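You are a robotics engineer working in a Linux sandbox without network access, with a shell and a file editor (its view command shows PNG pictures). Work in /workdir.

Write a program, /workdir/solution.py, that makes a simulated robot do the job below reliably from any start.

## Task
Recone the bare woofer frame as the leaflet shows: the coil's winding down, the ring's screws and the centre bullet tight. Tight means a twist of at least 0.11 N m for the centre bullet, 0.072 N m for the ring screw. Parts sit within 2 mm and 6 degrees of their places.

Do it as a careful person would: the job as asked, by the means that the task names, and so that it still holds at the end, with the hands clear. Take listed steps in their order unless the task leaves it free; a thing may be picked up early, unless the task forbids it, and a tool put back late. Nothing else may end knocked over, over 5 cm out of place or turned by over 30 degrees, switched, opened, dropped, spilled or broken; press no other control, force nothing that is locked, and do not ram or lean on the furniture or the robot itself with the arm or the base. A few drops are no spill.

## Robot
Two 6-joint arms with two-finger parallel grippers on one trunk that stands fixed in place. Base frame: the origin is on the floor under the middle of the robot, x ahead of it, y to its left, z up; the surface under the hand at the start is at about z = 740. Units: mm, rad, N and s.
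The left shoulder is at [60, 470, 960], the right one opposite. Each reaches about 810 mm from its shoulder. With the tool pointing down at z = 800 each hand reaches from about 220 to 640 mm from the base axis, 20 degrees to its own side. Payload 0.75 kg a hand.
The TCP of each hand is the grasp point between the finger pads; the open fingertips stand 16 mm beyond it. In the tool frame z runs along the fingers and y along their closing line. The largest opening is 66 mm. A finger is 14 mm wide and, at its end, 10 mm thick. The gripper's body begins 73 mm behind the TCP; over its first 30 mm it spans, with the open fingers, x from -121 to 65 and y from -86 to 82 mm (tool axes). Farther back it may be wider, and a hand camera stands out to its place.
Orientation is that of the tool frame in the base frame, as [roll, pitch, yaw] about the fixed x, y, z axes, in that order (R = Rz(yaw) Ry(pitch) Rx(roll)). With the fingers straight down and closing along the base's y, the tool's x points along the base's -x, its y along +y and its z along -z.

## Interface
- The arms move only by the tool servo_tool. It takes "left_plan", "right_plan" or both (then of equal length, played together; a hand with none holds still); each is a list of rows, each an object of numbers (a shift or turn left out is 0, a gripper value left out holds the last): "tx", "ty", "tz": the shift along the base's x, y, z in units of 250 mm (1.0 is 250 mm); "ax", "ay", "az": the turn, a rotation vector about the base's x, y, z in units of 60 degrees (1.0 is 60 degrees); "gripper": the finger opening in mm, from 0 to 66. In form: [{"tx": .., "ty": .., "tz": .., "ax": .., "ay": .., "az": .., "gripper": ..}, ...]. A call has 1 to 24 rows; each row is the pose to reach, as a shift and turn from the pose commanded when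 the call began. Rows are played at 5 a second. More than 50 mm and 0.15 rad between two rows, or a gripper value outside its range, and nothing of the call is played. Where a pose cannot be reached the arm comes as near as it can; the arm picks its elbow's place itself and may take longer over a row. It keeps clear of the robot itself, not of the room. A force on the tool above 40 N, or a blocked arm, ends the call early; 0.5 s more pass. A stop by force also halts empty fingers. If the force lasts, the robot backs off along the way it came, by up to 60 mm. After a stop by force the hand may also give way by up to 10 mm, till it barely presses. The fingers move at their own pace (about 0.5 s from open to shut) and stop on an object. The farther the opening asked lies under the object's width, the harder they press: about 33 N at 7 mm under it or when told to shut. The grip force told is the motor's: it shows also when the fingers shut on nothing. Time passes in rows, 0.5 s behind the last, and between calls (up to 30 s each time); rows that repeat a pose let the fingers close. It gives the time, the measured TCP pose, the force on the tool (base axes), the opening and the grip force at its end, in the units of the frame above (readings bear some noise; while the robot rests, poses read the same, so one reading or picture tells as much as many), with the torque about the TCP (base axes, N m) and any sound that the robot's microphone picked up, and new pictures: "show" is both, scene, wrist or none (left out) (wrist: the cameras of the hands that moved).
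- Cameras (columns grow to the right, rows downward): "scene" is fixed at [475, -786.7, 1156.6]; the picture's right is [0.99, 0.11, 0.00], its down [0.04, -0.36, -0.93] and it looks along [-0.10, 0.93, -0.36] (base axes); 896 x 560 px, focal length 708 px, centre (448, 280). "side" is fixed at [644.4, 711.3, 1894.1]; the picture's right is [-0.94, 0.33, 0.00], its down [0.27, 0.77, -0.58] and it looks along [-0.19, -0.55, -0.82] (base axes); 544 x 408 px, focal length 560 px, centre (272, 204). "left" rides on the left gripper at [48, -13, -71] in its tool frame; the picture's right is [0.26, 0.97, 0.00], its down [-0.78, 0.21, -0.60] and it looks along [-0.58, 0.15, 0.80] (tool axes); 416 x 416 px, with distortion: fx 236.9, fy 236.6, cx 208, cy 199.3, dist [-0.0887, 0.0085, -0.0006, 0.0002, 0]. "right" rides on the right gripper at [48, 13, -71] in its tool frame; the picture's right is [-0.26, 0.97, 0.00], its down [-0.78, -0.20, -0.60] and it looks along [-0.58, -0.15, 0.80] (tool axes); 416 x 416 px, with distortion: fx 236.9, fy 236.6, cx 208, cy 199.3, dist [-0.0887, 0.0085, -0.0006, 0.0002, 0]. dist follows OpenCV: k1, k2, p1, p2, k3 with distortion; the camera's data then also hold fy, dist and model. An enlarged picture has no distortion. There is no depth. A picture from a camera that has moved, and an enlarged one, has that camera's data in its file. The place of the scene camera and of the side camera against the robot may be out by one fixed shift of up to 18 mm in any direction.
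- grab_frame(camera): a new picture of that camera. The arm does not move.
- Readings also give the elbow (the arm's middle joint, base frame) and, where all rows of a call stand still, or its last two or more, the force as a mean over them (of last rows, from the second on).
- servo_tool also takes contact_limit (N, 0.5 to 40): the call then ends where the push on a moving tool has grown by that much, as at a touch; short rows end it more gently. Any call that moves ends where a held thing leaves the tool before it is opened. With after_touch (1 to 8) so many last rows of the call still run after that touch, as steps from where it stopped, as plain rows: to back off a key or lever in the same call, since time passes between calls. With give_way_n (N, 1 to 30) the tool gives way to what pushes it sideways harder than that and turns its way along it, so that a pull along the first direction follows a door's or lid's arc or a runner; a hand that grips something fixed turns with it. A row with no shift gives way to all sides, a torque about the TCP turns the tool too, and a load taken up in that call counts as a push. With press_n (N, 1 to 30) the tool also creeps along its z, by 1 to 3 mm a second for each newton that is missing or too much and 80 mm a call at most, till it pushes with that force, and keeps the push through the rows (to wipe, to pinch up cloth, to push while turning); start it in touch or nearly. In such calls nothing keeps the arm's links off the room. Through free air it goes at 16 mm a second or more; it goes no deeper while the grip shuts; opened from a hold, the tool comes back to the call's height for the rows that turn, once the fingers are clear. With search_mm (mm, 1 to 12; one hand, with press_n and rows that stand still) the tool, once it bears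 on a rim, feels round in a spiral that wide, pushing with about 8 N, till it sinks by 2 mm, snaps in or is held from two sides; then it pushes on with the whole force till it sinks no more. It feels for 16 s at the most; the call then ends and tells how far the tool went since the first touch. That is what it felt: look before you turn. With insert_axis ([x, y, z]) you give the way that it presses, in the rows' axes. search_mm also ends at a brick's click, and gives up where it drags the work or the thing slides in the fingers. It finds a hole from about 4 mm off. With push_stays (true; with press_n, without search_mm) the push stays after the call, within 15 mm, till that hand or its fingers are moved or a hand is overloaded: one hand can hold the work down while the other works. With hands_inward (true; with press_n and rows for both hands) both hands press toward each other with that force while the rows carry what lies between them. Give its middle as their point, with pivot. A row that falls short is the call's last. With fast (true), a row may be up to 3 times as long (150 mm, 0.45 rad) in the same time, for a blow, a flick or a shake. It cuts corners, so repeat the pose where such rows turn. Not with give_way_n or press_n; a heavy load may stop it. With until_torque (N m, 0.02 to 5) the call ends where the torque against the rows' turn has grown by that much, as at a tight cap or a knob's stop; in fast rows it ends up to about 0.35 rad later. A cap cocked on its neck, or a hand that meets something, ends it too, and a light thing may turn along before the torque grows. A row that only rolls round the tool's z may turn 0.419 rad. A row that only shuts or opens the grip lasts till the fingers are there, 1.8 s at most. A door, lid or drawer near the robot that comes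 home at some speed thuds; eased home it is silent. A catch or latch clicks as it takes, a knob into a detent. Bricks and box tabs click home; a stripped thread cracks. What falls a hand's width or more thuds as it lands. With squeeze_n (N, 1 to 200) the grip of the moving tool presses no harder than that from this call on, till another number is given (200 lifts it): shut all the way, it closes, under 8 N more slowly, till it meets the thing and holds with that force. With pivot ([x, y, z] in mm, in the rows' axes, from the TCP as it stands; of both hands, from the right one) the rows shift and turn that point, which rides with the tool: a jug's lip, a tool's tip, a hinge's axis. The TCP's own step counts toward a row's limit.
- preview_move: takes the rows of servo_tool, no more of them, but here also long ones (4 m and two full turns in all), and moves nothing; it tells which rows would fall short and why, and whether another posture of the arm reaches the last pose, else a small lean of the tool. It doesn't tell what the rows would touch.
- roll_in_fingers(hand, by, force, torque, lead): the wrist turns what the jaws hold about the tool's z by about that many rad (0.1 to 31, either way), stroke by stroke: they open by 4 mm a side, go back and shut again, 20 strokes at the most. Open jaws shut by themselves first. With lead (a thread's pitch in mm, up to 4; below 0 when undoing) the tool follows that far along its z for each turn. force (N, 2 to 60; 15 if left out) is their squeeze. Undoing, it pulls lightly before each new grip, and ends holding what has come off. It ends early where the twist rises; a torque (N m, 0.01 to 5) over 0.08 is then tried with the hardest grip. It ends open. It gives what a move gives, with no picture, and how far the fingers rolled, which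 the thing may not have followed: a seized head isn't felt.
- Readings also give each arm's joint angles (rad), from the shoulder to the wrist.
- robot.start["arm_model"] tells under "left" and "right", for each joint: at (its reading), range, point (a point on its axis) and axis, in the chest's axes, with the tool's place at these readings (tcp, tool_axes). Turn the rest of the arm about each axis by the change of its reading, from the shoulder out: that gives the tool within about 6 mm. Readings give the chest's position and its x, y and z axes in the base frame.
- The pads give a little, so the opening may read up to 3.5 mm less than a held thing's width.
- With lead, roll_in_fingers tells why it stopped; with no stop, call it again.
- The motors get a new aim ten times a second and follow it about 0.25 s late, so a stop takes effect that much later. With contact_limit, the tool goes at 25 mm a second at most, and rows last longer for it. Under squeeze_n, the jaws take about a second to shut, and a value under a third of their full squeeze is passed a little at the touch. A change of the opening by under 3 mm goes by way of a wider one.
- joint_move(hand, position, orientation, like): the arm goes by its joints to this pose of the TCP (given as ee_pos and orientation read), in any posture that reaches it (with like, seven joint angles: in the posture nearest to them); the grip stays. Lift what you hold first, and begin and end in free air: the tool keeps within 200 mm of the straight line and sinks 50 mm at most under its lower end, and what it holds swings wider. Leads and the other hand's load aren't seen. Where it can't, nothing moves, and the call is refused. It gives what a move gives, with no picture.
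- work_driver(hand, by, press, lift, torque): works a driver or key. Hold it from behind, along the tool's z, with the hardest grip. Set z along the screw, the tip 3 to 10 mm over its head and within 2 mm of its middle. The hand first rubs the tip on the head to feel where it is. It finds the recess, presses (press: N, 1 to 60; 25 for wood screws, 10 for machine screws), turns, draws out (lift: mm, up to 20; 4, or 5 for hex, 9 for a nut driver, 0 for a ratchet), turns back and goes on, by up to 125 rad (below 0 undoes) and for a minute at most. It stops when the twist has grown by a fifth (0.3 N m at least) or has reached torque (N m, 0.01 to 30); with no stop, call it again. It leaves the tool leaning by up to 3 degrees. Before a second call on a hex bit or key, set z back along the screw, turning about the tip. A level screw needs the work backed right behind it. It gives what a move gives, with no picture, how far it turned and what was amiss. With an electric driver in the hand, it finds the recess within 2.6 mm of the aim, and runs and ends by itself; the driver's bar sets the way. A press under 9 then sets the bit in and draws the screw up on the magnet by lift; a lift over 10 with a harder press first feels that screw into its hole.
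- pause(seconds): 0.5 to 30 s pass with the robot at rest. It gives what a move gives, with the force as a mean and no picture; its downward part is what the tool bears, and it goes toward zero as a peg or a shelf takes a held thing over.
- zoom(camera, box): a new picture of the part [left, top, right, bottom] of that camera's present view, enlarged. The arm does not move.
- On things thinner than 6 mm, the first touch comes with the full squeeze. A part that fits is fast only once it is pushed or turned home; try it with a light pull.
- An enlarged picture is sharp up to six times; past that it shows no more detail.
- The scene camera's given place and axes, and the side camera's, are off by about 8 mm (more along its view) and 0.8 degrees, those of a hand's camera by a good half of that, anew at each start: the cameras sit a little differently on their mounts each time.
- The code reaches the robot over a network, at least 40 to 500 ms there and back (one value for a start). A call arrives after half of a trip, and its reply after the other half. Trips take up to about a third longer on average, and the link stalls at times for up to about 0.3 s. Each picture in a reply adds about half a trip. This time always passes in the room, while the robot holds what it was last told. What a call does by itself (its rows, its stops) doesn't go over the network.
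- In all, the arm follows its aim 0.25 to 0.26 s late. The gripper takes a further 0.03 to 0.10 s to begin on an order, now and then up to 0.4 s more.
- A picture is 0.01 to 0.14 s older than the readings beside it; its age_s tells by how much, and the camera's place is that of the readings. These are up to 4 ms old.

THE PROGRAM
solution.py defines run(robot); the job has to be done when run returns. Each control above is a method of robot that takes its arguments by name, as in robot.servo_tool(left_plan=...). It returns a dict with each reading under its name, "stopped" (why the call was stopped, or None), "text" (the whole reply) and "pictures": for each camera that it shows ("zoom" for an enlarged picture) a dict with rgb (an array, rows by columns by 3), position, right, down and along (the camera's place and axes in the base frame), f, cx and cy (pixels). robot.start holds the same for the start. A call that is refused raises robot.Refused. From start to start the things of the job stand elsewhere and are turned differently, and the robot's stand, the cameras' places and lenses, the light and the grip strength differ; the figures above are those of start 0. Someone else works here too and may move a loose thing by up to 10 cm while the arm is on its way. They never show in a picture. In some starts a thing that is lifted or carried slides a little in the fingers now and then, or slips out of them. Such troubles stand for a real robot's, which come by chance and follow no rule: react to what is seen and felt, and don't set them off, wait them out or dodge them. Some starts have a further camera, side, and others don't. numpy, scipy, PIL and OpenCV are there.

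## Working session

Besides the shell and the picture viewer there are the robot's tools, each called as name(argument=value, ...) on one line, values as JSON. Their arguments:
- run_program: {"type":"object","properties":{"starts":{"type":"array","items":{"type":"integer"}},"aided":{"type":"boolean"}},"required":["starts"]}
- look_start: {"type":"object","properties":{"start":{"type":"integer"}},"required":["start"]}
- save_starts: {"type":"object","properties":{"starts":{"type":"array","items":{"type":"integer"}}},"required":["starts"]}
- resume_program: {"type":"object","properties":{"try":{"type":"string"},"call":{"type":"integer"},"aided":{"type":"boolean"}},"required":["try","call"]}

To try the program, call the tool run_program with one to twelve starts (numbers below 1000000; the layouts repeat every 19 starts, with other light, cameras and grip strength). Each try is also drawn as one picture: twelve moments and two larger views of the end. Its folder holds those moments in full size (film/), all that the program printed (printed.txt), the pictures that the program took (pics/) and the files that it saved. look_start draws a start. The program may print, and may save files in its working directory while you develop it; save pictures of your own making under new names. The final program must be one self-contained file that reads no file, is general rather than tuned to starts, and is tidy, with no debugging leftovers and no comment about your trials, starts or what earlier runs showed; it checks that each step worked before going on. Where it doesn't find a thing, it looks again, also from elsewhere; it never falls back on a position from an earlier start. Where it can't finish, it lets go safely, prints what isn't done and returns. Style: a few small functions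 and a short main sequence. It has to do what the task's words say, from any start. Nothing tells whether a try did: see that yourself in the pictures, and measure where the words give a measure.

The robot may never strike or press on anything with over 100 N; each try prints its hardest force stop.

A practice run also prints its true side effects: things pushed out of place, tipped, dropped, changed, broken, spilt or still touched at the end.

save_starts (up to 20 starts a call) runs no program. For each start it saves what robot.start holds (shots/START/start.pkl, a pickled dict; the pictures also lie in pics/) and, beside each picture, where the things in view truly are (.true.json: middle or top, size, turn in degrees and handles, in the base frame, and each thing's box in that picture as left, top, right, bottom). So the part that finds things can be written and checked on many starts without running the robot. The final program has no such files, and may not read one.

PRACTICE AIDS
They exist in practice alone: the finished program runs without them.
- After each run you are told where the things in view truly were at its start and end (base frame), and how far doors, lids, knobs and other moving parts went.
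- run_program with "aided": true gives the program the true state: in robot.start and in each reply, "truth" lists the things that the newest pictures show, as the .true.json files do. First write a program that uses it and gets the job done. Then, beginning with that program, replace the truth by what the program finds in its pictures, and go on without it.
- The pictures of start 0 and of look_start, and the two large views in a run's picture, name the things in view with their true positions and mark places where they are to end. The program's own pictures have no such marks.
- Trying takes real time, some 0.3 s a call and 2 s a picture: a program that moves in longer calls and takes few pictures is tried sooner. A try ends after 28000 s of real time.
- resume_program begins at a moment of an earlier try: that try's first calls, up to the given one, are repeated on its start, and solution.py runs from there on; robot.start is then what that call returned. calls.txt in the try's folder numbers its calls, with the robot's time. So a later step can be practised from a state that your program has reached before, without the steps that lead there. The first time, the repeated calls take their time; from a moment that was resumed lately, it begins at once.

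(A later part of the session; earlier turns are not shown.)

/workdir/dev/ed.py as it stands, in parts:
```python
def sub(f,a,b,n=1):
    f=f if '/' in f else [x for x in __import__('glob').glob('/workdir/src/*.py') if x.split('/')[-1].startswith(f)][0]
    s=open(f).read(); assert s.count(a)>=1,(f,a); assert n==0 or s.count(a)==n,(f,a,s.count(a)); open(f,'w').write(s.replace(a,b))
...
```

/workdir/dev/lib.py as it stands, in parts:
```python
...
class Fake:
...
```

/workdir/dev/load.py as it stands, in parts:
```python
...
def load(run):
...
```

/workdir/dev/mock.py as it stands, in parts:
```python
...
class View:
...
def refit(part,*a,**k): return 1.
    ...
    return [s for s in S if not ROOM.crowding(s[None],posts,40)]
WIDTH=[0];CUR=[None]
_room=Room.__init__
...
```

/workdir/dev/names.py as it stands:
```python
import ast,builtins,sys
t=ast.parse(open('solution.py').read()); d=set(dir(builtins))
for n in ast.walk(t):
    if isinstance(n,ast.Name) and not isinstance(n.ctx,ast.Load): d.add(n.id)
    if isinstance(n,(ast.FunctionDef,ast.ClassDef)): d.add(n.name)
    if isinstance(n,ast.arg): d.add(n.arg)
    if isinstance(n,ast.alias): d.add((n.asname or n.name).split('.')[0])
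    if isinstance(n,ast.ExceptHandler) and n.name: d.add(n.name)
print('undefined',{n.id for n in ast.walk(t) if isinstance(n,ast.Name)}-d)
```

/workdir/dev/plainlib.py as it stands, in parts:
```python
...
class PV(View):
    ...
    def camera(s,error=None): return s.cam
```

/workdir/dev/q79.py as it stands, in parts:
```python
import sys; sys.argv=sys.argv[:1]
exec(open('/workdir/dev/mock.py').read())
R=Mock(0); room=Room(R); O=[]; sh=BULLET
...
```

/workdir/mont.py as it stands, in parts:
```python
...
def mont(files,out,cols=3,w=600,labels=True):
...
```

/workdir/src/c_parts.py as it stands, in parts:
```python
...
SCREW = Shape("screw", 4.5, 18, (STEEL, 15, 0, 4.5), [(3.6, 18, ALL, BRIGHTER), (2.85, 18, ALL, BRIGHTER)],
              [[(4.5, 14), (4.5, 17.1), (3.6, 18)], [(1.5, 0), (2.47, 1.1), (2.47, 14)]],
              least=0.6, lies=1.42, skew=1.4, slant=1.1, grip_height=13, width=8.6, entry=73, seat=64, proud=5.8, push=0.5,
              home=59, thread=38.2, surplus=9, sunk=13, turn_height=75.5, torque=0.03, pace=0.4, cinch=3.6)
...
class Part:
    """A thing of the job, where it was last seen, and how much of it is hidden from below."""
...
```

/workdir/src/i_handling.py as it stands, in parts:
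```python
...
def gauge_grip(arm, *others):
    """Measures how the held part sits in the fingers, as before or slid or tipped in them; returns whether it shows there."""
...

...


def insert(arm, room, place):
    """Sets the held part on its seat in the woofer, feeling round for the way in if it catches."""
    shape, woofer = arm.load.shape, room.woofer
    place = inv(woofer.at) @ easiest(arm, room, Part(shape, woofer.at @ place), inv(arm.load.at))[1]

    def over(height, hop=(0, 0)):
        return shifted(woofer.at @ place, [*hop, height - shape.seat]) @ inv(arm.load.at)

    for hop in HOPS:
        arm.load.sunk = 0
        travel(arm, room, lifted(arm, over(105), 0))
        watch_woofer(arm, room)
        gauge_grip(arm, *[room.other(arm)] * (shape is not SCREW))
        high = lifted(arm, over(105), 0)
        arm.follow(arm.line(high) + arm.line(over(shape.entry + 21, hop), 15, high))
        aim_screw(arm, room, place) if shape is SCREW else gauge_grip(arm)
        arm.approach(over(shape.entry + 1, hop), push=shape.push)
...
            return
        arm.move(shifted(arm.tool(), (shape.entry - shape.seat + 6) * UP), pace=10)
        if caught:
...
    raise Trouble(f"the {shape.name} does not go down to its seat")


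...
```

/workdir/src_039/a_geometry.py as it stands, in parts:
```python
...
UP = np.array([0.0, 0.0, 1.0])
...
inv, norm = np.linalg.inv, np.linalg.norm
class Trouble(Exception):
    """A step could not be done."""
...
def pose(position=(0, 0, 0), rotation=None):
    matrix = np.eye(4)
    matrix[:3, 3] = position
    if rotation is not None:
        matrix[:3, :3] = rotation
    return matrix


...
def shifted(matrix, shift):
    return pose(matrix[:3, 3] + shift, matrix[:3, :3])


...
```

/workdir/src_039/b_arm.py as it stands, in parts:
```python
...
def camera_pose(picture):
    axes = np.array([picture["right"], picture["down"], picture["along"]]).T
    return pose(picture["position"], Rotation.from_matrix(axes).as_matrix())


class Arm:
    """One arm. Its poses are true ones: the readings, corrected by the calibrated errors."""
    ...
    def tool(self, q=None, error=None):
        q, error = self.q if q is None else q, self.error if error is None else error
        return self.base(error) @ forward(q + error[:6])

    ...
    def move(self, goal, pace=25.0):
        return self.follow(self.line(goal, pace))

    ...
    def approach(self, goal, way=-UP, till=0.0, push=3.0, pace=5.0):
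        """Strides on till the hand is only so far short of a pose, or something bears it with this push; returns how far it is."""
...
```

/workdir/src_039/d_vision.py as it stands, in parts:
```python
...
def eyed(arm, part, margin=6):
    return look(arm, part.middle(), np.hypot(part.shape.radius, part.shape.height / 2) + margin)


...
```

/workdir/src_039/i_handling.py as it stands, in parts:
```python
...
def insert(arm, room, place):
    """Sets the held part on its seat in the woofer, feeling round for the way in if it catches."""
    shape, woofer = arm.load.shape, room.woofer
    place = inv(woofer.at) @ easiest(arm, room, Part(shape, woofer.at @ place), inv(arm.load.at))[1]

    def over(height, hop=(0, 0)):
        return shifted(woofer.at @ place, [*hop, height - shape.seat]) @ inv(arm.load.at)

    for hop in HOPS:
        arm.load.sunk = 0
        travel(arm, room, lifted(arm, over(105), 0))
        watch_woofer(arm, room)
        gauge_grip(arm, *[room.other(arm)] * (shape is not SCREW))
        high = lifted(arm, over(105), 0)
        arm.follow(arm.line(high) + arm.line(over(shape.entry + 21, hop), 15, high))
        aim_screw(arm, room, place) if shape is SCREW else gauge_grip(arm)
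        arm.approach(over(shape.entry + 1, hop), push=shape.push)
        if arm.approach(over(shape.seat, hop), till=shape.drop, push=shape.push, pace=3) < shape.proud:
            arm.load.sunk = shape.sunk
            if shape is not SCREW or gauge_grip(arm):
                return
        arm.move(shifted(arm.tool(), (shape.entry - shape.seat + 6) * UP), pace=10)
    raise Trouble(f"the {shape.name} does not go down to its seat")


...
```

View /tmp/m.png

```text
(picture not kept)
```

```bash
cd /workdir; export OMP_NUM_THREADS=1 OPENBLAS_NUM_THREADS=1; grep -c has_tipped src/i_handling.py; python3 - <<'E'
exec(open('dev/ed.py').read())
if 'has_tipped' not in open('src/i_handling.py').read():
    sub('i','''def insert(arm, room, place):''','''def has_tipped(arm):
    """Whether the held screw has tipped in the fingers, as it does when its end catches on the rim of the hole."""
    screw = Part(SCREW, arm.tool() @ arm.load.at, SCREW.sunk)
    return not refit(screw, [eyed(arm, screw, 9)], [1.5, 0.6, 0.5, 0.02, 0.06, 0], least=0.75, axes=arm.tool()[:3, :3])


def insert(arm, room, place):''')
    sub('i','''        if arm.approach(over(shape.seat, hop), till=shape.drop, push=shape.push, pace=3) < shape.proud:
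            arm.load.sunk = shape.sunk
            if shape is not SCREW or gauge_grip(arm):
                return
        arm.move(shifted(arm.tool(), (shape.entry - shape.seat + 6) * UP), pace=10)
''','''        short = arm.approach(over(shape.seat, hop), till=shape.drop, push=shape.push, pace=3)
        arm.load.sunk, caught = shape.sunk, shape is SCREW and 2.5 < short < shape.proud and has_tipped(arm)
        if short < shape.proud and not caught and (shape is not SCREW or gauge_grip(arm)):
            return
        arm.move(shifted(arm.tool(), (shape.entry - shape.seat + 6) * UP), pace=10)
        if caught:
            raise Trouble("the screw has tipped in the fingers")
''')
E
./build.sh; python3 dev/names.py; diff src_039/i_handling.py src/i_handling.py
cat > /tmp/b.py <<'E'
exec(open('/workdir/dev/lib.py').read())
st=pickle.load(open('/workdir/shots/13/start.pkl','rb')); R=Fake([(0,0,st)]); d='/workdir/runs/039_start241/pics/%d_zoom'
def P(n): p=json.load(open(d%n+'.json')); p['rgb']=np.array(Image.open(d%n+'.png').convert('RGB')); return p
arm=Arm(R,'right'); arm.opening=8.; arm.error[11:14]=[-4.3,3.3,2.6]; R.next=P(525); v=View(arm,[0]*4); arm.q=v.q
arm.load=Part(SCREW,inv(arm.tool())@v.camera()@inv(camera_pose(P(525)))@pose([439.1,6.16,834.5])); print(gauge_grip(arm),'before contact tipped:',has_tipped(arm))
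R.next=P(541); arm.q=View(arm,[0]*4).q; print('on the rim tipped:',has_tipped(arm))
E
cat > /tmp/c.py <<'E'
# dry run with one screw forced to catch on the rim
s=open('/workdir/dev/mock.py').read()
i=s.index('WIDTH=[0]')
s=s[:i]+'''
N=[0]
def has_tipped(arm): N[0]+=1; return N[0]==1
_ap=Arm.approach
def ap(self,goal,*a,**k):
    r=_ap(self,goal,*a,**k)
    return 4. if k.get('pace')==3 and self.load and self.load.shape is SCREW else r
Arm.approach=ap
'''+s[i:]
exec(s)
E
(timeout 110 python3 /tmp/c.py 13 > /tmp/m1.txt 2>&1 & python3 /tmp/b.py; timeout 100 python3 dev/mock.py 2 > /tmp/m3.txt 2>&1; wait); tail -n 5 /tmp/m1.txt; tail -n 3 /tmp/m3.txt
```

```text
0
undefined set()
85a86,91
> def has_tipped(arm):
>     """Whether the held screw has tipped in the fingers, as it does when its end catches on the rim of the hole."""
>     screw = Part(SCREW, arm.tool() @ arm.load.at, SCREW.sunk)
>     return not refit(screw, [eyed(arm, screw, 9)], [1.5, 0.6, 0.5, 0.02, 0.06, 0], least=0.75, axes=arm.tool()[:3, :3])
> 
> 
103,106c109,112
<         if arm.approach(over(shape.seat, hop), till=shape.drop, push=shape.push, pace=3) < shape.proud:
<             arm.load.sunk = shape.sunk
<             if shape is not SCREW or gauge_grip(arm):
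<                 return
---
>         short = arm.approach(over(shape.seat, hop), till=shape.drop, push=shape.push, pace=3)
>         arm.load.sunk, caught = shape.sunk, shape is SCREW and 2.5 < short < shape.proud and has_tipped(arm)
>         if short < shape.proud and not caught and (shape is not SCREW or gauge_grip(arm)):
>             return
107a114,115
>         if caught:
>             raise Trouble("the screw has tipped in the fingers")
True before contact tipped: False
on the rim tipped: True
Trying again: the screw has tipped in the fingers.
13 coi l t8 0.0+0.0 | spi l t8 0.0+0.0 | con l t8 0.0+0.0 | rin r t0 0.0+0.0 | scr r t0 0.0+0.0 | scr r t0 0.0+0.0 | scr r t0 0.1+0.0 | scr l t32 0.1+0.1 | scr r t40 0.4+0.0 | [r 3.6 t0 s494] | [l 3.6 t0 s527] | [r 3.6 t0 s548] | DRAW 20 | [l 3.6 t0 s568] | bul l t50 0.0+0.1 | [r 3.6 t0 s565] 
    sim 1812 calls 933 sights 26 span 582 worst (0, '') cpu 61
2 coi l t0 0.1+0.0 | spi l t0 0.0+0.0 | con l t0 0.0+0.0 | rin r t15 0.0+0.2 | scr l t0 0.0+0.0 | scr l t8 0.0+0.0 | scr r t16 0.0+0.0 | scr l t16 0.2+0.0 | [l 3.6 t0 s412] | [l 3.6 t0 s475] | [l 3.6 t0 s491] | [l 3.6 t0 s545] | bul l t0 0.0+0.0 | [l 3.6 t0 s479] 
    sim 1682 calls 857 sights 26 span 584 worst (0.05, 'bullet', ['follow', 'insert'], array([372., 112., 882.])) cpu 52
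```

```bash
cd /workdir; rm -rf src_040; cp -r src src_040; cmp solution.py <(cat src/*.py) && echo plain
```

```text
plain
```

run_program(starts=[249,254,255,256,257,259,260,262,263,265])

```text
start 249: the program ran to its end; ended at 1501 s after 993 calls; force stops 0; side effects: none; picture: runs/040_start249/film.png
truly, at the start (base frame, mm): bare woofer frame middle [371.0, 114.0, 776.0], turned -177.0 degrees; voice coil middle [504.0, 117.0, 760.0], turned -15.0 degrees; spider ring middle [329.0, 324.0, 754.0], turned -94.0 degrees; paper cone middle [470.0, 334.0, 758.0], turned 40.0 degrees; clamp ring middle [387.0, -117.0, 744.0], turned -52.0 degrees; centre bullet middle [519.0, 178.0, 777.0], turned 157.0 degrees; ring screw middle [295.0, -64.0, 749.0], turned 105.0 degrees; ring screw middle [471.0, 210.0, 749.0], turned -37.0 degrees; ring screw middle [491.0, 49.0, 749.0], turned 20.0 degrees; ring screw middle [481.0, -69.0, 749.0], turned -44.0 degrees; electric cross screwdriver middle [549.0, -148.0, 899.0], turned -90.0 degrees; way bar (green end pushed in: it drives in; red: o middle [544.0, -148.0, 848.0], slid to 5.0 (shut -5.0, open 5.0); cross screwdriver middle [550.0, -234.0, 841.0], turned -90.0 degrees; electric cross screwdriver shaft middle [550.0, -148.0, 795.0], turned to -0.0 degrees (shut 0.0, open 360.0)
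truly, at the end (base frame, mm): bare woofer frame middle [369.0, 117.0, 776.0], turned 177.0 degrees; voice coil middle [369.0, 117.0, 772.0], turned -116.0 degrees; spider ring middle [370.0, 117.0, 778.0], turned -121.0 degrees; paper cone middle [369.0, 118.0, 796.0], turned -16.0 degrees; clamp ring middle [369.0, 117.0, 809.0], turned -48.0 degrees; centre bullet middle [369.0, 117.0, 803.0], turned 121.0 degrees; ring screw middle [324.0, 168.0, 808.0], turned 80.0 degrees; ring screw middle [415.0, 66.0, 808.0], turned 56.0 degrees; ring screw middle [420.0, 163.0, 808.0], turned 38.0 degrees; ring screw middle [319.0, 72.0, 808.0], turned -28.0 degrees; scrap tray middle [420.0, -490.0, 754.0], turned -90.0 degrees; cross screwdriver middle [550.0, -234.0, 841.0], turned -90.0 degrees; mini-speaker body middle [380.0, -680.0, 767.0], turned -90.0 degrees; electric cross screwdriver middle [549.0, -148.0, 899.0], turned -90.0 degrees
truly, parts that move: way bar (green end pushed in: it drives in; red: o slides from -5 (shut) to 5 (open) mm: 5 at the start, 5 to 5 on the way, 5 at the end; electric cross screwdriver shaft turns from 0 (shut) to 360 (open) degrees: -0 at the start, -0 to -0 on the way, -0 at the end

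start 254: the program ran to its end; ended at 1794 s after 1050 calls; force stops 0; side effects: none; picture: runs/040_start254/film.png
truly, at the start (base frame, mm): bare woofer frame middle [351.0, -48.0, 776.0], turned 91.0 degrees; voice coil middle [491.0, 69.0, 760.0], turned -23.0 degrees; spider ring middle [335.0, 230.0, 754.0], turned -90.0 degrees; paper cone middle [475.0, 180.0, 762.0], turned -90.0 degrees; clamp ring middle [401.0, -321.0, 744.0], turned -98.0 degrees; centre bullet middle [480.0, -94.0, 777.0], turned 9.0 degrees; ring screw middle [294.0, 117.0, 749.0], turned -154.0 degrees; ring screw middle [358.0, -189.0, 749.0], turned -5.0 degrees; ring screw middle [381.0, 98.0, 749.0], turned -101.0 degrees; ring screw middle [567.0, 175.0, 749.0], turned -47.0 degrees; electric cross screwdriver middle [549.0, -248.0, 899.0], turned -90.0 degrees; way bar (green end pushed in: it drives in; red: o middle [544.0, -248.0, 848.0], slid to 5.0 (shut -5.0, open 5.0); cross screwdriver middle [550.0, -334.0, 841.0], turned -90.0 degrees; electric cross screwdriver shaft middle [550.0, -248.0, 795.0], turned to -0.0 degrees (shut 0.0, open 360.0)
truly, at the end (base frame, mm): bare woofer frame middle [352.0, -49.0, 776.0], turned 88.0 degrees; voice coil middle [351.0, -49.0, 772.0], turned -35.0 degrees; spider ring middle [351.0, -49.0, 778.0], turned -104.0 degrees; paper cone middle [352.0, -49.0, 796.0], turned -121.0 degrees; clamp ring middle [352.0, -49.0, 809.0], turned -92.0 degrees; centre bullet middle [352.0, -49.0, 803.0], turned 13.0 degrees; ring screw middle [305.0, 0.0, 808.0], turned 125.0 degrees; ring screw middle [398.0, -99.0, 808.0], turned -54.0 degrees; ring screw middle [401.0, -2.0, 808.0], turned -150.0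 degrees; ring screw middle [302.0, -96.0, 808.0], turned -173.0 degrees; cross screwdriver middle [550.0, -334.0, 841.0], turned -90.0 degrees; electric cross screwdriver middle [549.0, -248.0, 899.0], turned -90.0 degrees; way bar (green end pushed in: it drives in; red: o middle [544.0, -248.0, 848.0], slid to 5.0 (shut -5.0, open 5.0); scrap tray middle [420.0, -590.0, 754.0], turned -90.0 degrees; electric cross screwdriver shaft middle [550.0, -248.0, 795.0], turned to -0.0 degrees (shut 0.0, open 360.0)
truly, parts that move: way bar (green end pushed in: it drives in; red: o slides from -5 (shut) to 5 (open) mm: 5 at the start, 5 to 5 on the way, 5 at the end; electric cross screwdriver shaft turns from 0 (shut) to 360 (open) degrees: -0 at the start, -0 to -0 on the way, -0 at the end
Trying again: the bullet slipped out of the fingers.

start 255: the program ran to its end; ended at 1782 s after 987 calls; force stops 0; side effects: none; picture: runs/040_start255/film.png
truly, at the start (base frame, mm): bare woofer frame middle [365.0, -76.0, 776.0], turned 85.0 degrees; voice coil middle [535.0, -64.0, 760.0], turned 159.0 degrees; spider ring middle [335.0, 130.0, 754.0], turned -90.0 degrees; paper cone middle [517.0, 114.0, 758.0], turned -147.0 degrees; clamp ring middle [385.0, -320.0, 744.0], turned -90.0 degrees; centre bullet middle [573.0, -129.0, 777.0], turned 90.0 degrees; ring screw middle [297.0, 43.0, 749.0], turned 61.0 degrees; ring screw middle [426.0, -426.0, 749.0], turned -48.0 degrees; ring screw middle [477.0, -270.0, 749.0], turned 46.0 degrees; ring screw middle [359.0, -207.0, 749.0], turned -61.0 degrees; electric cross screwdriver middle [549.0, -348.0, 899.0], turned -90.0 degrees; way bar (green end pushed in: it drives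 in; red: o middle [544.0, -348.0, 848.0], slid to 5.0 (shut -5.0, open 5.0); cross screwdriver middle [550.0, -434.0, 841.0], turned -90.0 degrees; electric cross screwdriver shaft middle [550.0, -348.0, 795.0], turned to -0.0 degrees (shut 0.0, open 360.0)
truly, at the end (base frame, mm): bare woofer frame middle [366.0, -80.0, 776.0], turned 80.0 degrees; voice coil middle [366.0, -81.0, 772.0], turned 168.0 degrees; spider ring middle [366.0, -80.0, 778.0], turned -100.0 degrees; paper cone middle [367.0, -81.0, 796.0], turned 173.0 degrees; clamp ring middle [366.0, -80.0, 809.0], turned -100.0 degrees; centre bullet middle [366.0, -80.0, 803.0], turned 95.0 degrees; ring screw middle [422.0, -41.0, 808.0], turned -177.0 degrees; ring screw middle [405.0, -136.0, 808.0], turned -4.0 degrees; ring screw middle [311.0, -119.0, 808.0], turned -78.0 degrees; ring screw middle [327.0, -25.0, 808.0], turned 42.0 degrees; electric cross screwdriver middle [549.0, -348.0, 899.0], turned -90.0 degrees; cross screwdriver middle [550.0, -434.0, 841.0], turned -90.0 degrees; way bar (green end pushed in: it drives in; red: o middle [544.0, -348.0, 848.0], slid to 5.0 (shut -5.0, open 5.0); electric cross screwdriver shaft middle [550.0, -348.0, 795.0], turned to -0.0 degrees (shut 0.0, open 360.0)
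truly, parts that move: way bar (green end pushed in: it drives in; red: o slides from -5 (shut) to 5 (open) mm: 5 at the start, 5 to 5 on the way, 5 at the end; electric cross screwdriver shaft turns from 0 (shut) to 360 (open) degrees: -0 at the start, -0 to -0 on the way, -0 at the end

start 256: the program ran to its end; ended at 1744 s after 974 calls; force stops 0; side effects: none; picture: runs/040_start256/film.png
truly, at the start (base frame, mm): bare woofer frame middle [368.0, -18.0, 776.0], turned -90.0 degrees; voice coil middle [324.0, 117.0, 760.0], turned 84.0 degrees; spider ring middle [335.0, 230.0, 754.0], turned -91.0 degrees; paper cone middle [475.0, 180.0, 762.0], turned -90.0 degrees; clamp ring middle [394.0, -254.0, 744.0], turned -91.0 degrees; centre bullet middle [528.0, 41.0, 777.0], turned -85.0 degrees; ring screw middle [376.0, -120.0, 749.0], turned 37.0 degrees; ring screw middle [596.0, 230.0, 749.0], turned -158.0 degrees; ring screw middle [491.0, 75.0, 749.0], turned 162.0 degrees; ring screw middle [332.0, -132.0, 749.0], turned -76.0 degrees; electric cross screwdriver middle [549.0, -248.0, 899.0], turned -90.0 degrees; way bar (green end pushed in: it drives in; red: o middle [544.0, -248.0, 848.0], slid to 5.0 (shut -5.0, open 5.0); cross screwdriver middle [550.0, -334.0, 841.0], turned -90.0 degrees; electric cross screwdriver shaft middle [550.0, -248.0, 795.0], turned to -0.0 degrees (shut 0.0, open 360.0)
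truly, at the end (base frame, mm): bare woofer frame middle [367.0, -16.0, 776.0], turned -108.0 degrees; voice coil middle [367.0, -16.0, 772.0], turned 61.0 degrees; spider ring middle [367.0, -16.0, 778.0], turned -135.0 degrees; paper cone middle [367.0, -17.0, 796.0], turned -123.0 degrees; clamp ring middle [367.0, -16.0, 809.0], turned -63.0 degrees; centre bullet middle [367.0, -16.0, 803.0], turned -133.0 degrees; ring screw middle [306.0, -47.0, 808.0], turned -100.0 degrees; ring screw middle [398.0, -76.0, 808.0], turned 161.0 degrees; cross screwdriver middle [550.0, -334.0, 841.0], turned -90.0 degrees; electric cross screwdriver middle [549.0, -248.0, 899.0], turned -90.0 degrees; way bar (green end pushed in: it drives in; red: o middle [544.0, -248.0, 848.0], slid to 5.0 (shut -5.0, open 5.0); scrap tray middle [420.0, -590.0, 754.0], turned -90.0 degrees; electric cross screwdriver shaft middle [550.0, -248.0, 795.0], turned to -0.0 degrees (shut 0.0, open 360.0)
truly, parts that move: way bar (green end pushed in: it drives in; red: o slides from -5 (shut) to 5 (open) mm: 5 at the start, 5 to 5 on the way, 5 at the end; electric cross screwdriver shaft turns from 0 (shut) to 360 (open) degrees: -0 at the start, -0 to -0 on the way, -0 at the end

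start 257: the program ran to its end; ended at 1978 s after 1071 calls; force stops 1, the hardest at 40 N; side effects: none; picture: runs/040_start257/film.png
truly, at the start (base frame, mm): bare woofer frame middle [377.0, 22.0, 776.0], turned -87.0 degrees; voice coil middle [316.0, 398.0, 760.0], turned 11.0 degrees; spider ring middle [335.0, 280.0, 754.0], turned -90.0 degrees; paper cone middle [464.0, 281.0, 758.0], turned -126.0 degrees; clamp ring middle [361.0, -159.0, 744.0], turned -95.0 degrees; centre bullet middle [517.0, 156.0, 777.0], turned 169.0 degrees; ring screw middle [455.0, 150.0, 749.0], turned 104.0 degrees; ring screw middle [472.0, -126.0, 749.0], turned 177.0 degrees; ring screw middle [421.0, -244.0, 749.0], turned -151.0 degrees; ring screw middle [479.0, -69.0, 749.0], turned -163.0 degrees; electric cross screwdriver middle [549.0, -197.0, 899.0], turned -90.0 degrees; way bar (green end pushed in: it drives in; red: o middle [544.0, -197.0, 848.0], slid to 5.0 (shut -5.0, open 5.0); cross screwdriver middle [550.0, -284.0, 841.0], turned -90.0 degrees; electric cross screwdriver shaft middle [550.0, -197.0, 795.0], turned to -0.0 degrees (shut 0.0, open 360.0); leaflet middle [723.0, 45.0, 873.0], turned -85.0 degrees
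truly, at the end (base frame, mm): bare woofer frame middle [380.0, 28.0, 776.0], turned -97.0 degrees; voice coil middle [380.0, 28.0, 772.0], turned -57.0 degrees; spider ring middle [380.0, 28.0, 778.0], turned -126.0 degrees; paper cone middle [380.0, 28.0, 796.0], turned 173.0 degrees; clamp ring middle [380.0, 29.0, 809.0], turned -52.0 degrees; centre bullet middle [380.0, 28.0, 803.0], turned 135.0 degrees; ring screw middle [434.0, 70.0, 808.0], turned 37.0 degrees; ring screw middle [327.0, -13.0, 808.0], turned 63.0 degrees; ring screw middle [339.0, 82.0, 808.0], turned 120.0 degrees; ring screw middle [422.0, -25.0, 808.0], turned 170.0 degrees; scrap tray middle [420.0, -540.0, 754.0], turned -90.0 degrees; cross screwdriver middle [550.0, -284.0, 841.0], turned -90.0 degrees; electric cross screwdriver middle [549.0, -197.0, 899.0], turned -90.0 degrees; way bar (green end pushed in: it drives in; red: o middle [544.0, -197.0, 848.0], slid to 5.0 (shut -5.0, open 5.0)
truly, parts that move: way bar (green end pushed in: it drives in; red: o slides from -5 (shut) to 5 (open) mm: 5 at the start, 5 to 5 on the way, 5 at the end; electric cross screwdriver shaft turns from 0 (shut) to 360 (open) degrees: -0 at the start, -0 to -0 on the way, -0 at the end
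Trying again: the coil is not as it was.

start 259: the program ran to its end; ended at 1859 s after 998 calls; force stops 0; side effects: none; picture: runs/040_start259/film.png
truly, at the start (base frame, mm): bare woofer frame middle [331.0, -43.0, 776.0], turned -84.0 degrees; voice coil middle [515.0, 28.0, 760.0], turned 142.0 degrees; spider ring middle [289.0, 179.0, 754.0], turned -83.0 degrees; paper cone middle [449.0, 235.0, 754.0], turned 170.0 degrees; clamp ring middle [316.0, -282.0, 744.0], turned -72.0 degrees; centre bullet middle [518.0, 81.0, 777.0], turned 123.0 degrees; ring screw middle [436.0, -61.0, 749.0], turned -100.0 degrees; ring screw middle [333.0, -282.0, 749.0], turned -59.0 degrees; ring screw middle [432.0, -295.0, 749.0], turned -141.0 degrees; ring screw middle [495.0, -33.0, 749.0], turned 142.0 degrees; electric cross screwdriver middle [499.0, -298.0, 899.0], turned -90.0 degrees; cross screwdriver middle [500.0, -384.0, 841.0], turned -90.0 degrees; way bar (green end pushed in: it drives in; red: o middle [494.0, -298.0, 848.0], slid to 5.0 (shut -5.0, open 5.0); electric cross screwdriver shaft middle [500.0, -298.0, 795.0], turned to -0.0 degrees (shut 0.0, open 360.0); leaflet middle [702.0, 7.0, 873.0], turned -82.0 degrees; scrap tray middle [370.0, -640.0, 754.0], turned -90.0 degrees
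truly, at the end (base frame, mm): bare woofer frame middle [330.0, -41.0, 776.0], turned -92.0 degrees; voice coil middle [330.0, -41.0, 772.0], turned 177.0 degrees; spider ring middle [330.0, -40.0, 778.0], turned -99.0 degrees; paper cone middle [330.0, -41.0, 796.0], turned 133.0 degrees; clamp ring middle [330.0, -41.0, 809.0], turned -47.0 degrees; centre bullet middle [330.0, -41.0, 803.0], turned 88.0 degrees; ring screw middle [379.0, 6.0, 808.0], turned -79.0 degrees; ring screw middle [283.0, 9.0, 808.0], turned -72.0 degrees; ring screw middle [377.0, -90.0, 808.0], turned -9.0 degrees; ring screw middle [280.0, -87.0, 808.0], turned 47.0 degrees; electric cross screwdriver middle [499.0, -298.0, 899.0], turned -90.0 degrees; cross screwdriver middle [500.0, -384.0, 841.0], turned -90.0 degrees; way bar (green end pushed in: it drives in; red: o middle [494.0, -298.0, 848.0], slid to 5.0 (shut -5.0, open 5.0); electric cross screwdriver shaft middle [500.0, -298.0, 795.0], turned to -0.0 degrees (shut 0.0, open 360.0); scrap tray middle [370.0, -640.0, 754.0], turned -90.0 degrees
truly, parts that move: way bar (green end pushed in: it drives in; red: o slides from -5 (shut) to 5 (open) mm: 5 at the start, 5 to 5 on the way, 5 at the end; electric cross screwdriver shaft turns from 0 (shut) to 360 (open) degrees: -0 at the start, -0 to -0 on the way, -0 at the end
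Trying again: the coil is no longer under the hand.

start 260: the program ran to its end; ended at 2190 s after 1165 calls; force stops 0; side effects: none; picture: runs/040_start260/film.png
truly, at the start (base frame, mm): bare woofer frame middle [385.0, -21.0, 776.0], turned 176.0 degrees; voice coil middle [347.0, 102.0, 760.0], turned 55.0 degrees; spider ring middle [339.0, 224.0, 754.0], turned -90.0 degrees; paper cone middle [487.0, 230.0, 758.0], turned 47.0 degrees; clamp ring middle [347.0, -225.0, 744.0], turned -92.0 degrees; centre bullet middle [620.0, 26.0, 777.0], turned -109.0 degrees; ring screw middle [445.0, -221.0, 749.0], turned 169.0 degrees; ring screw middle [313.0, -125.0, 749.0], turned -25.0 degrees; ring screw middle [587.0, -164.0, 749.0], turned -161.0 degrees; ring screw middle [617.0, 97.0, 749.0], turned -43.0 degrees; electric cross screwdriver middle [549.0, -248.0, 899.0], turned -90.0 degrees; cross screwdriver middle [550.0, -334.0, 841.0], turned -90.0 degrees; way bar (green end pushed in: it drives in; red: o middle [544.0, -248.0, 848.0], slid to 5.0 (shut -5.0, open 5.0); electric cross screwdriver shaft middle [550.0, -248.0, 795.0], turned to -0.0 degrees (shut 0.0, open 360.0); scrap tray middle [420.0, -590.0, 754.0], turned -90.0 degrees
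truly, at the end (base frame, mm): bare woofer frame middle [371.0, -2.0, 776.0], turned 170.0 degrees; voice coil middle [371.0, -2.0, 772.0], turned 41.0 degrees; spider ring middle [371.0, -3.0, 778.0], turned -114.0 degrees; paper cone middle [371.0, -2.0, 796.0], turned -8.0 degrees; clamp ring middle [371.0, -3.0, 809.0], turned -100.0 degrees; centre bullet middle [371.0, -2.0, 803.0], turned -67.0 degrees; ring screw middle [315.0, -41.0, 808.0], turned 75.0 degrees; ring screw middle [410.0, -58.0, 808.0], turned -105.0 degrees; ring screw middle [427.0, 37.0, 808.0], turned 83.0 degrees; ring screw middle [332.0, 54.0, 808.0], turned -164.0 degrees; cross screwdriver middle [550.0, -334.0, 841.0], turned -90.0 degrees; electric cross screwdriver middle [549.0, -248.0, 899.0], turned -90.0 degrees; way bar (green end pushed in: it drives in; red: o middle [544.0, -248.0, 848.0], slid to 5.0 (shut -5.0, open 5.0); scrap tray middle [420.0, -590.0, 754.0], turned -90.0 degrees; electric cross screwdriver shaft middle [550.0, -248.0, 795.0], turned to -0.0 degrees (shut 0.0, open 360.0)
truly, parts that move: way bar (green end pushed in: it drives in; red: o slides from -5 (shut) to 5 (open) mm: 5 at the start, 5 to 5 on the way, 5 at the end; electric cross screwdriver shaft turns from 0 (shut) to 360 (open) degrees: -0 at the start, -0 to -0 on the way, -0 at the end
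Trying again: the screw is not as it was.
Trying again: the bullet slipped out of the fingers.

start 262: the program ran to its end; ended at 1786 s after 946 calls; force stops 0; side effects: none; picture: runs/040_start262/film.png
truly, at the start (base frame, mm): bare woofer frame middle [356.0, 131.0, 776.0], turned 8.0 degrees; voice coil middle [331.0, 260.0, 760.0], turned -105.0 degrees; spider ring middle [333.0, 327.0, 754.0], turned -89.0 degrees; paper cone middle [483.0, 368.0, 754.0], turned -124.0 degrees; clamp ring middle [383.0, -134.0, 744.0], turned -87.0 degrees; centre bullet middle [475.0, 172.0, 777.0], turned 99.0 degrees; ring screw middle [584.0, 84.0, 749.0], turned -44.0 degrees; ring screw middle [394.0, -7.0, 749.0], turned -123.0 degrees; ring screw middle [484.0, -106.0, 749.0], turned 164.0 degrees; ring screw middle [501.0, 117.0, 749.0], turned -172.0 degrees; electric cross screwdriver middle [549.0, -148.0, 899.0], turned -90.0 degrees; way bar (green end pushed in: it drives in; red: o middle [544.0, -148.0, 848.0], slid to 5.0 (shut -5.0, open 5.0); cross screwdriver middle [550.0, -234.0, 841.0], turned -90.0 degrees; electric cross screwdriver shaft middle [550.0, -148.0, 795.0], turned to -0.0 degrees (shut 0.0, open 360.0); leaflet middle [726.0, 243.0, 873.0], turned -84.0 degrees
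truly, at the end (base frame, mm): bare woofer frame middle [356.0, 140.0, 776.0], turned 3.0 degrees; voice coil middle [356.0, 141.0, 772.0], turned -98.0 degrees; spider ring middle [356.0, 140.0, 778.0], turned -109.0 degrees; paper cone middle [355.0, 140.0, 796.0], turned -166.0 degrees; clamp ring middle [355.0, 140.0, 809.0], turned 3.0 degrees; centre bullet middle [475.0, 172.0, 777.0], turned 99.0 degrees; ring screw middle [406.0, 95.0, 813.0], turned -64.0 degrees; ring screw middle [401.0, 191.0, 808.0], turned -59.0 degrees; scrap tray middle [420.0, -490.0, 754.0], turned -90.0 degrees; cross screwdriver middle [550.0, -234.0, 841.0], turned -90.0 degrees; electric cross screwdriver middle [549.0, -148.0, 899.0], turned -90.0 degrees
truly, parts that move: way bar (green end pushed in: it drives in; red: o slides from -5 (shut) to 5 (open) mm: 5 at the start, 5 to 5 on the way, 5 at the end; electric cross screwdriver shaft turns from 0 (shut) to 360 (open) degrees: -0 at the start, -0 to -0 on the way, -0 at the end
Trying again: the screw has not gone all the way down.
Trying again: the screw has not gone all the way down.
Trying again: the screw has not gone all the way down.
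Trying again: the screw has not gone all the way down.
Trying again: the screw has not gone all the way down.
Stopped: the screw has not gone all the way down. Not done: screw, bullet.

start 263: the program ran to its end; ended at 1702 s after 1031 calls; force stops 0; side effects: none; picture: runs/040_start263/film.png
truly, at the start (base frame, mm): bare woofer frame middle [406.0, 19.0, 776.0], turned -167.0 degrees; voice coil middle [418.0, 227.0, 760.0], turned -162.0 degrees; spider ring middle [335.0, 280.0, 754.0], turned -90.0 degrees; paper cone middle [453.0, 326.0, 754.0], turned -93.0 degrees; clamp ring middle [364.0, -218.0, 744.0], turned -72.0 degrees; centre bullet middle [551.0, 242.0, 777.0], turned 157.0 degrees; ring screw middle [357.0, 171.0, 749.0], turned -70.0 degrees; ring screw middle [378.0, -117.0, 749.0], turned 167.0 degrees; ring screw middle [476.0, 135.0, 749.0], turned -92.0 degrees; ring screw middle [475.0, -120.0, 749.0], turned -15.0 degrees; electric cross screwdriver middle [549.0, -197.0, 899.0], turned -90.0 degrees; way bar (green end pushed in: it drives in; red: o middle [544.0, -197.0, 848.0], slid to 5.0 (shut -5.0, open 5.0); electric cross screwdriver shaft middle [550.0, -197.0, 795.0], turned to -0.0 degrees (shut 0.0, open 360.0); cross screwdriver middle [550.0, -284.0, 841.0], turned -90.0 degrees; leaflet middle [744.0, 41.0, 873.0], turned -100.0 degrees
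truly, at the end (base frame, mm): bare woofer frame middle [384.0, -7.0, 776.0], turned 130.0 degrees; voice coil middle [384.0, -7.0, 772.0], turned 169.0 degrees; spider ring middle [384.0, -7.0, 778.0], turned -168.0 degrees; paper cone middle [384.0, -8.0, 796.0], turned 172.0 degrees; clamp ring middle [384.0, -7.0, 809.0], turned -50.0 degrees; centre bullet middle [384.0, -7.0, 803.0], turned 60.0 degrees; ring screw middle [390.0, 61.0, 808.0], turned 88.0 degrees; ring screw middle [378.0, -75.0, 808.0], turned 66.0 degrees; ring screw middle [452.0, -13.0, 808.0], turned 144.0 degrees; ring screw middle [317.0, -1.0, 808.0], turned 83.0 degrees; scrap tray middle [420.0, -540.0, 754.0], turned -90.0 degrees; cross screwdriver middle [550.0, -284.0, 841.0], turned -90.0 degrees; electric cross screwdriver middle [549.0, -197.0, 899.0], turned -90.0 degrees; way bar (green end pushed in: it drives in; red: o middle [544.0, -197.0, 848.0], slid to 5.0 (shut -5.0, open 5.0)
truly, parts that move: way bar (green end pushed in: it drives in; red: o slides from -5 (shut) to 5 (open) mm: 5 at the start, 5 to 5 on the way, 5 at the end; electric cross screwdriver shaft turns from 0 (shut) to 360 (open) degrees: -0 at the start, -0 to -0 on the way, -0 at the end

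start 265: the program ran to its end; ended at 1637 s after 1020 calls; force stops 1, the hardest at 40 N; side effects: none; picture: runs/040_start265/film.png
truly, at the start (base frame, mm): bare woofer frame middle [359.0, 1.0, 776.0], turned -8.0 degrees; voice coil middle [561.0, 212.0, 760.0], turned -88.0 degrees; spider ring middle [341.0, 283.0, 754.0], turned -87.0 degrees; paper cone middle [471.0, 342.0, 754.0], turned -158.0 degrees; clamp ring middle [401.0, -202.0, 744.0], turned 178.0 degrees; centre bullet middle [432.0, 125.0, 777.0], turned -166.0 degrees; ring screw middle [405.0, 162.0, 749.0], turned 47.0 degrees; ring screw middle [308.0, 127.0, 749.0], turned 90.0 degrees; ring screw middle [511.0, 55.0, 749.0], turned -39.0 degrees; ring screw middle [494.0, -23.0, 749.0], turned -9.0 degrees; electric cross screwdriver middle [549.0, -198.0, 899.0], turned -90.0 degrees; way bar (green end pushed in: it drives in; red: o middle [544.0, -198.0, 848.0], slid to 5.0 (shut -5.0, open 5.0); electric cross screwdriver shaft middle [550.0, -198.0, 795.0], turned to -0.0 degrees (shut 0.0, open 360.0); cross screwdriver middle [550.0, -284.0, 841.0], turned -90.0 degrees; leaflet middle [726.0, 179.0, 873.0], turned -88.0 degrees
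truly, at the end (base frame, mm): bare woofer frame middle [364.0, 7.0, 776.0], turned -20.0 degrees; voice coil middle [364.0, 7.0, 772.0], turned -134.0 degrees; spider ring middle [364.0, 7.0, 778.0], turned -121.0 degrees; paper cone middle [364.0, 7.0, 796.0], turned 153.0 degrees; clamp ring middle [364.0, 7.0, 809.0], turned 115.0 degrees; centre bullet middle [364.0, 7.0, 803.0], turned 170.0 degrees; ring screw middle [303.0, -22.0, 808.0], turned -82.0 degrees; ring screw middle [335.0, 69.0, 808.0], turned 36.0 degrees; ring screw middle [426.0, 36.0, 808.0], turned 77.0 degrees; ring screw middle [393.0, -54.0, 808.0], turned -96.0 degrees; cross screwdriver middle [550.0, -284.0, 841.0], turned -90.0 degrees; scrap tray middle [420.0, -540.0, 754.0], turned -90.0 degrees; electric cross screwdriver middle [549.0, -198.0, 899.0], turned -90.0 degrees; way bar (green end pushed in: it drives in; red: o middle [544.0, -198.0, 848.0], slid to 5.0 (shut -5.0, open 5.0)
truly, parts that move: way bar (green end pushed in: it drives in; red: o slides from -5 (shut) to 5 (open) mm: 5 at the start, 5 to 5 on the way, 5 at the end; electric cross screwdriver shaft turns from 0 (shut) to 360 (open) degrees: -0 at the start, -0 to -0 on the way, -0 at the end
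Trying again: the ring is no longer under the hand.
```

```bash
cd /workdir; python3 - <<'E'
import glob,sys
sys.path.insert(0,'.'); from mont import mont
def pics(s): return sorted(glob.glob(f'runs/040_start{s}/pics/*_zoom.png'),key=lambda f:int(f.split('/')[-1].split('_')[0]))
mont(pics(256)[-8:],'/tmp/m256.png',4,340)
fs=pics(262); print([f.split('/')[-1][:-9] for f in fs[-80:]])
mont(fs[-72:-36],'/tmp/m262a.png',6,250)
mont(fs[-36:],'/tmp/m262b.png',6,250)
E
```

```text
['486', '488', '497', '501', '502', '503', '505', '506', '519', '523', '524', '525', '526', '535', '536', '537', '617', '618', '619', '620', '621', '627', '628', '629', '710', '711', '712', '713', '718', '724', '728', '734', '735', '736', '766', '767', '768', '769', '770', '776', '781', '785', '791', '792', '793', '823', '824', '825', '826', '831', '835', '839', '844', '845', '877', '878', '879', '880', '884', '889', '893', '900', '901', '902', '930', '931', '932', '933', '938', '945', '949', '956', '957', '989', '990', '991', '992', '997', '1001', '1006']
```

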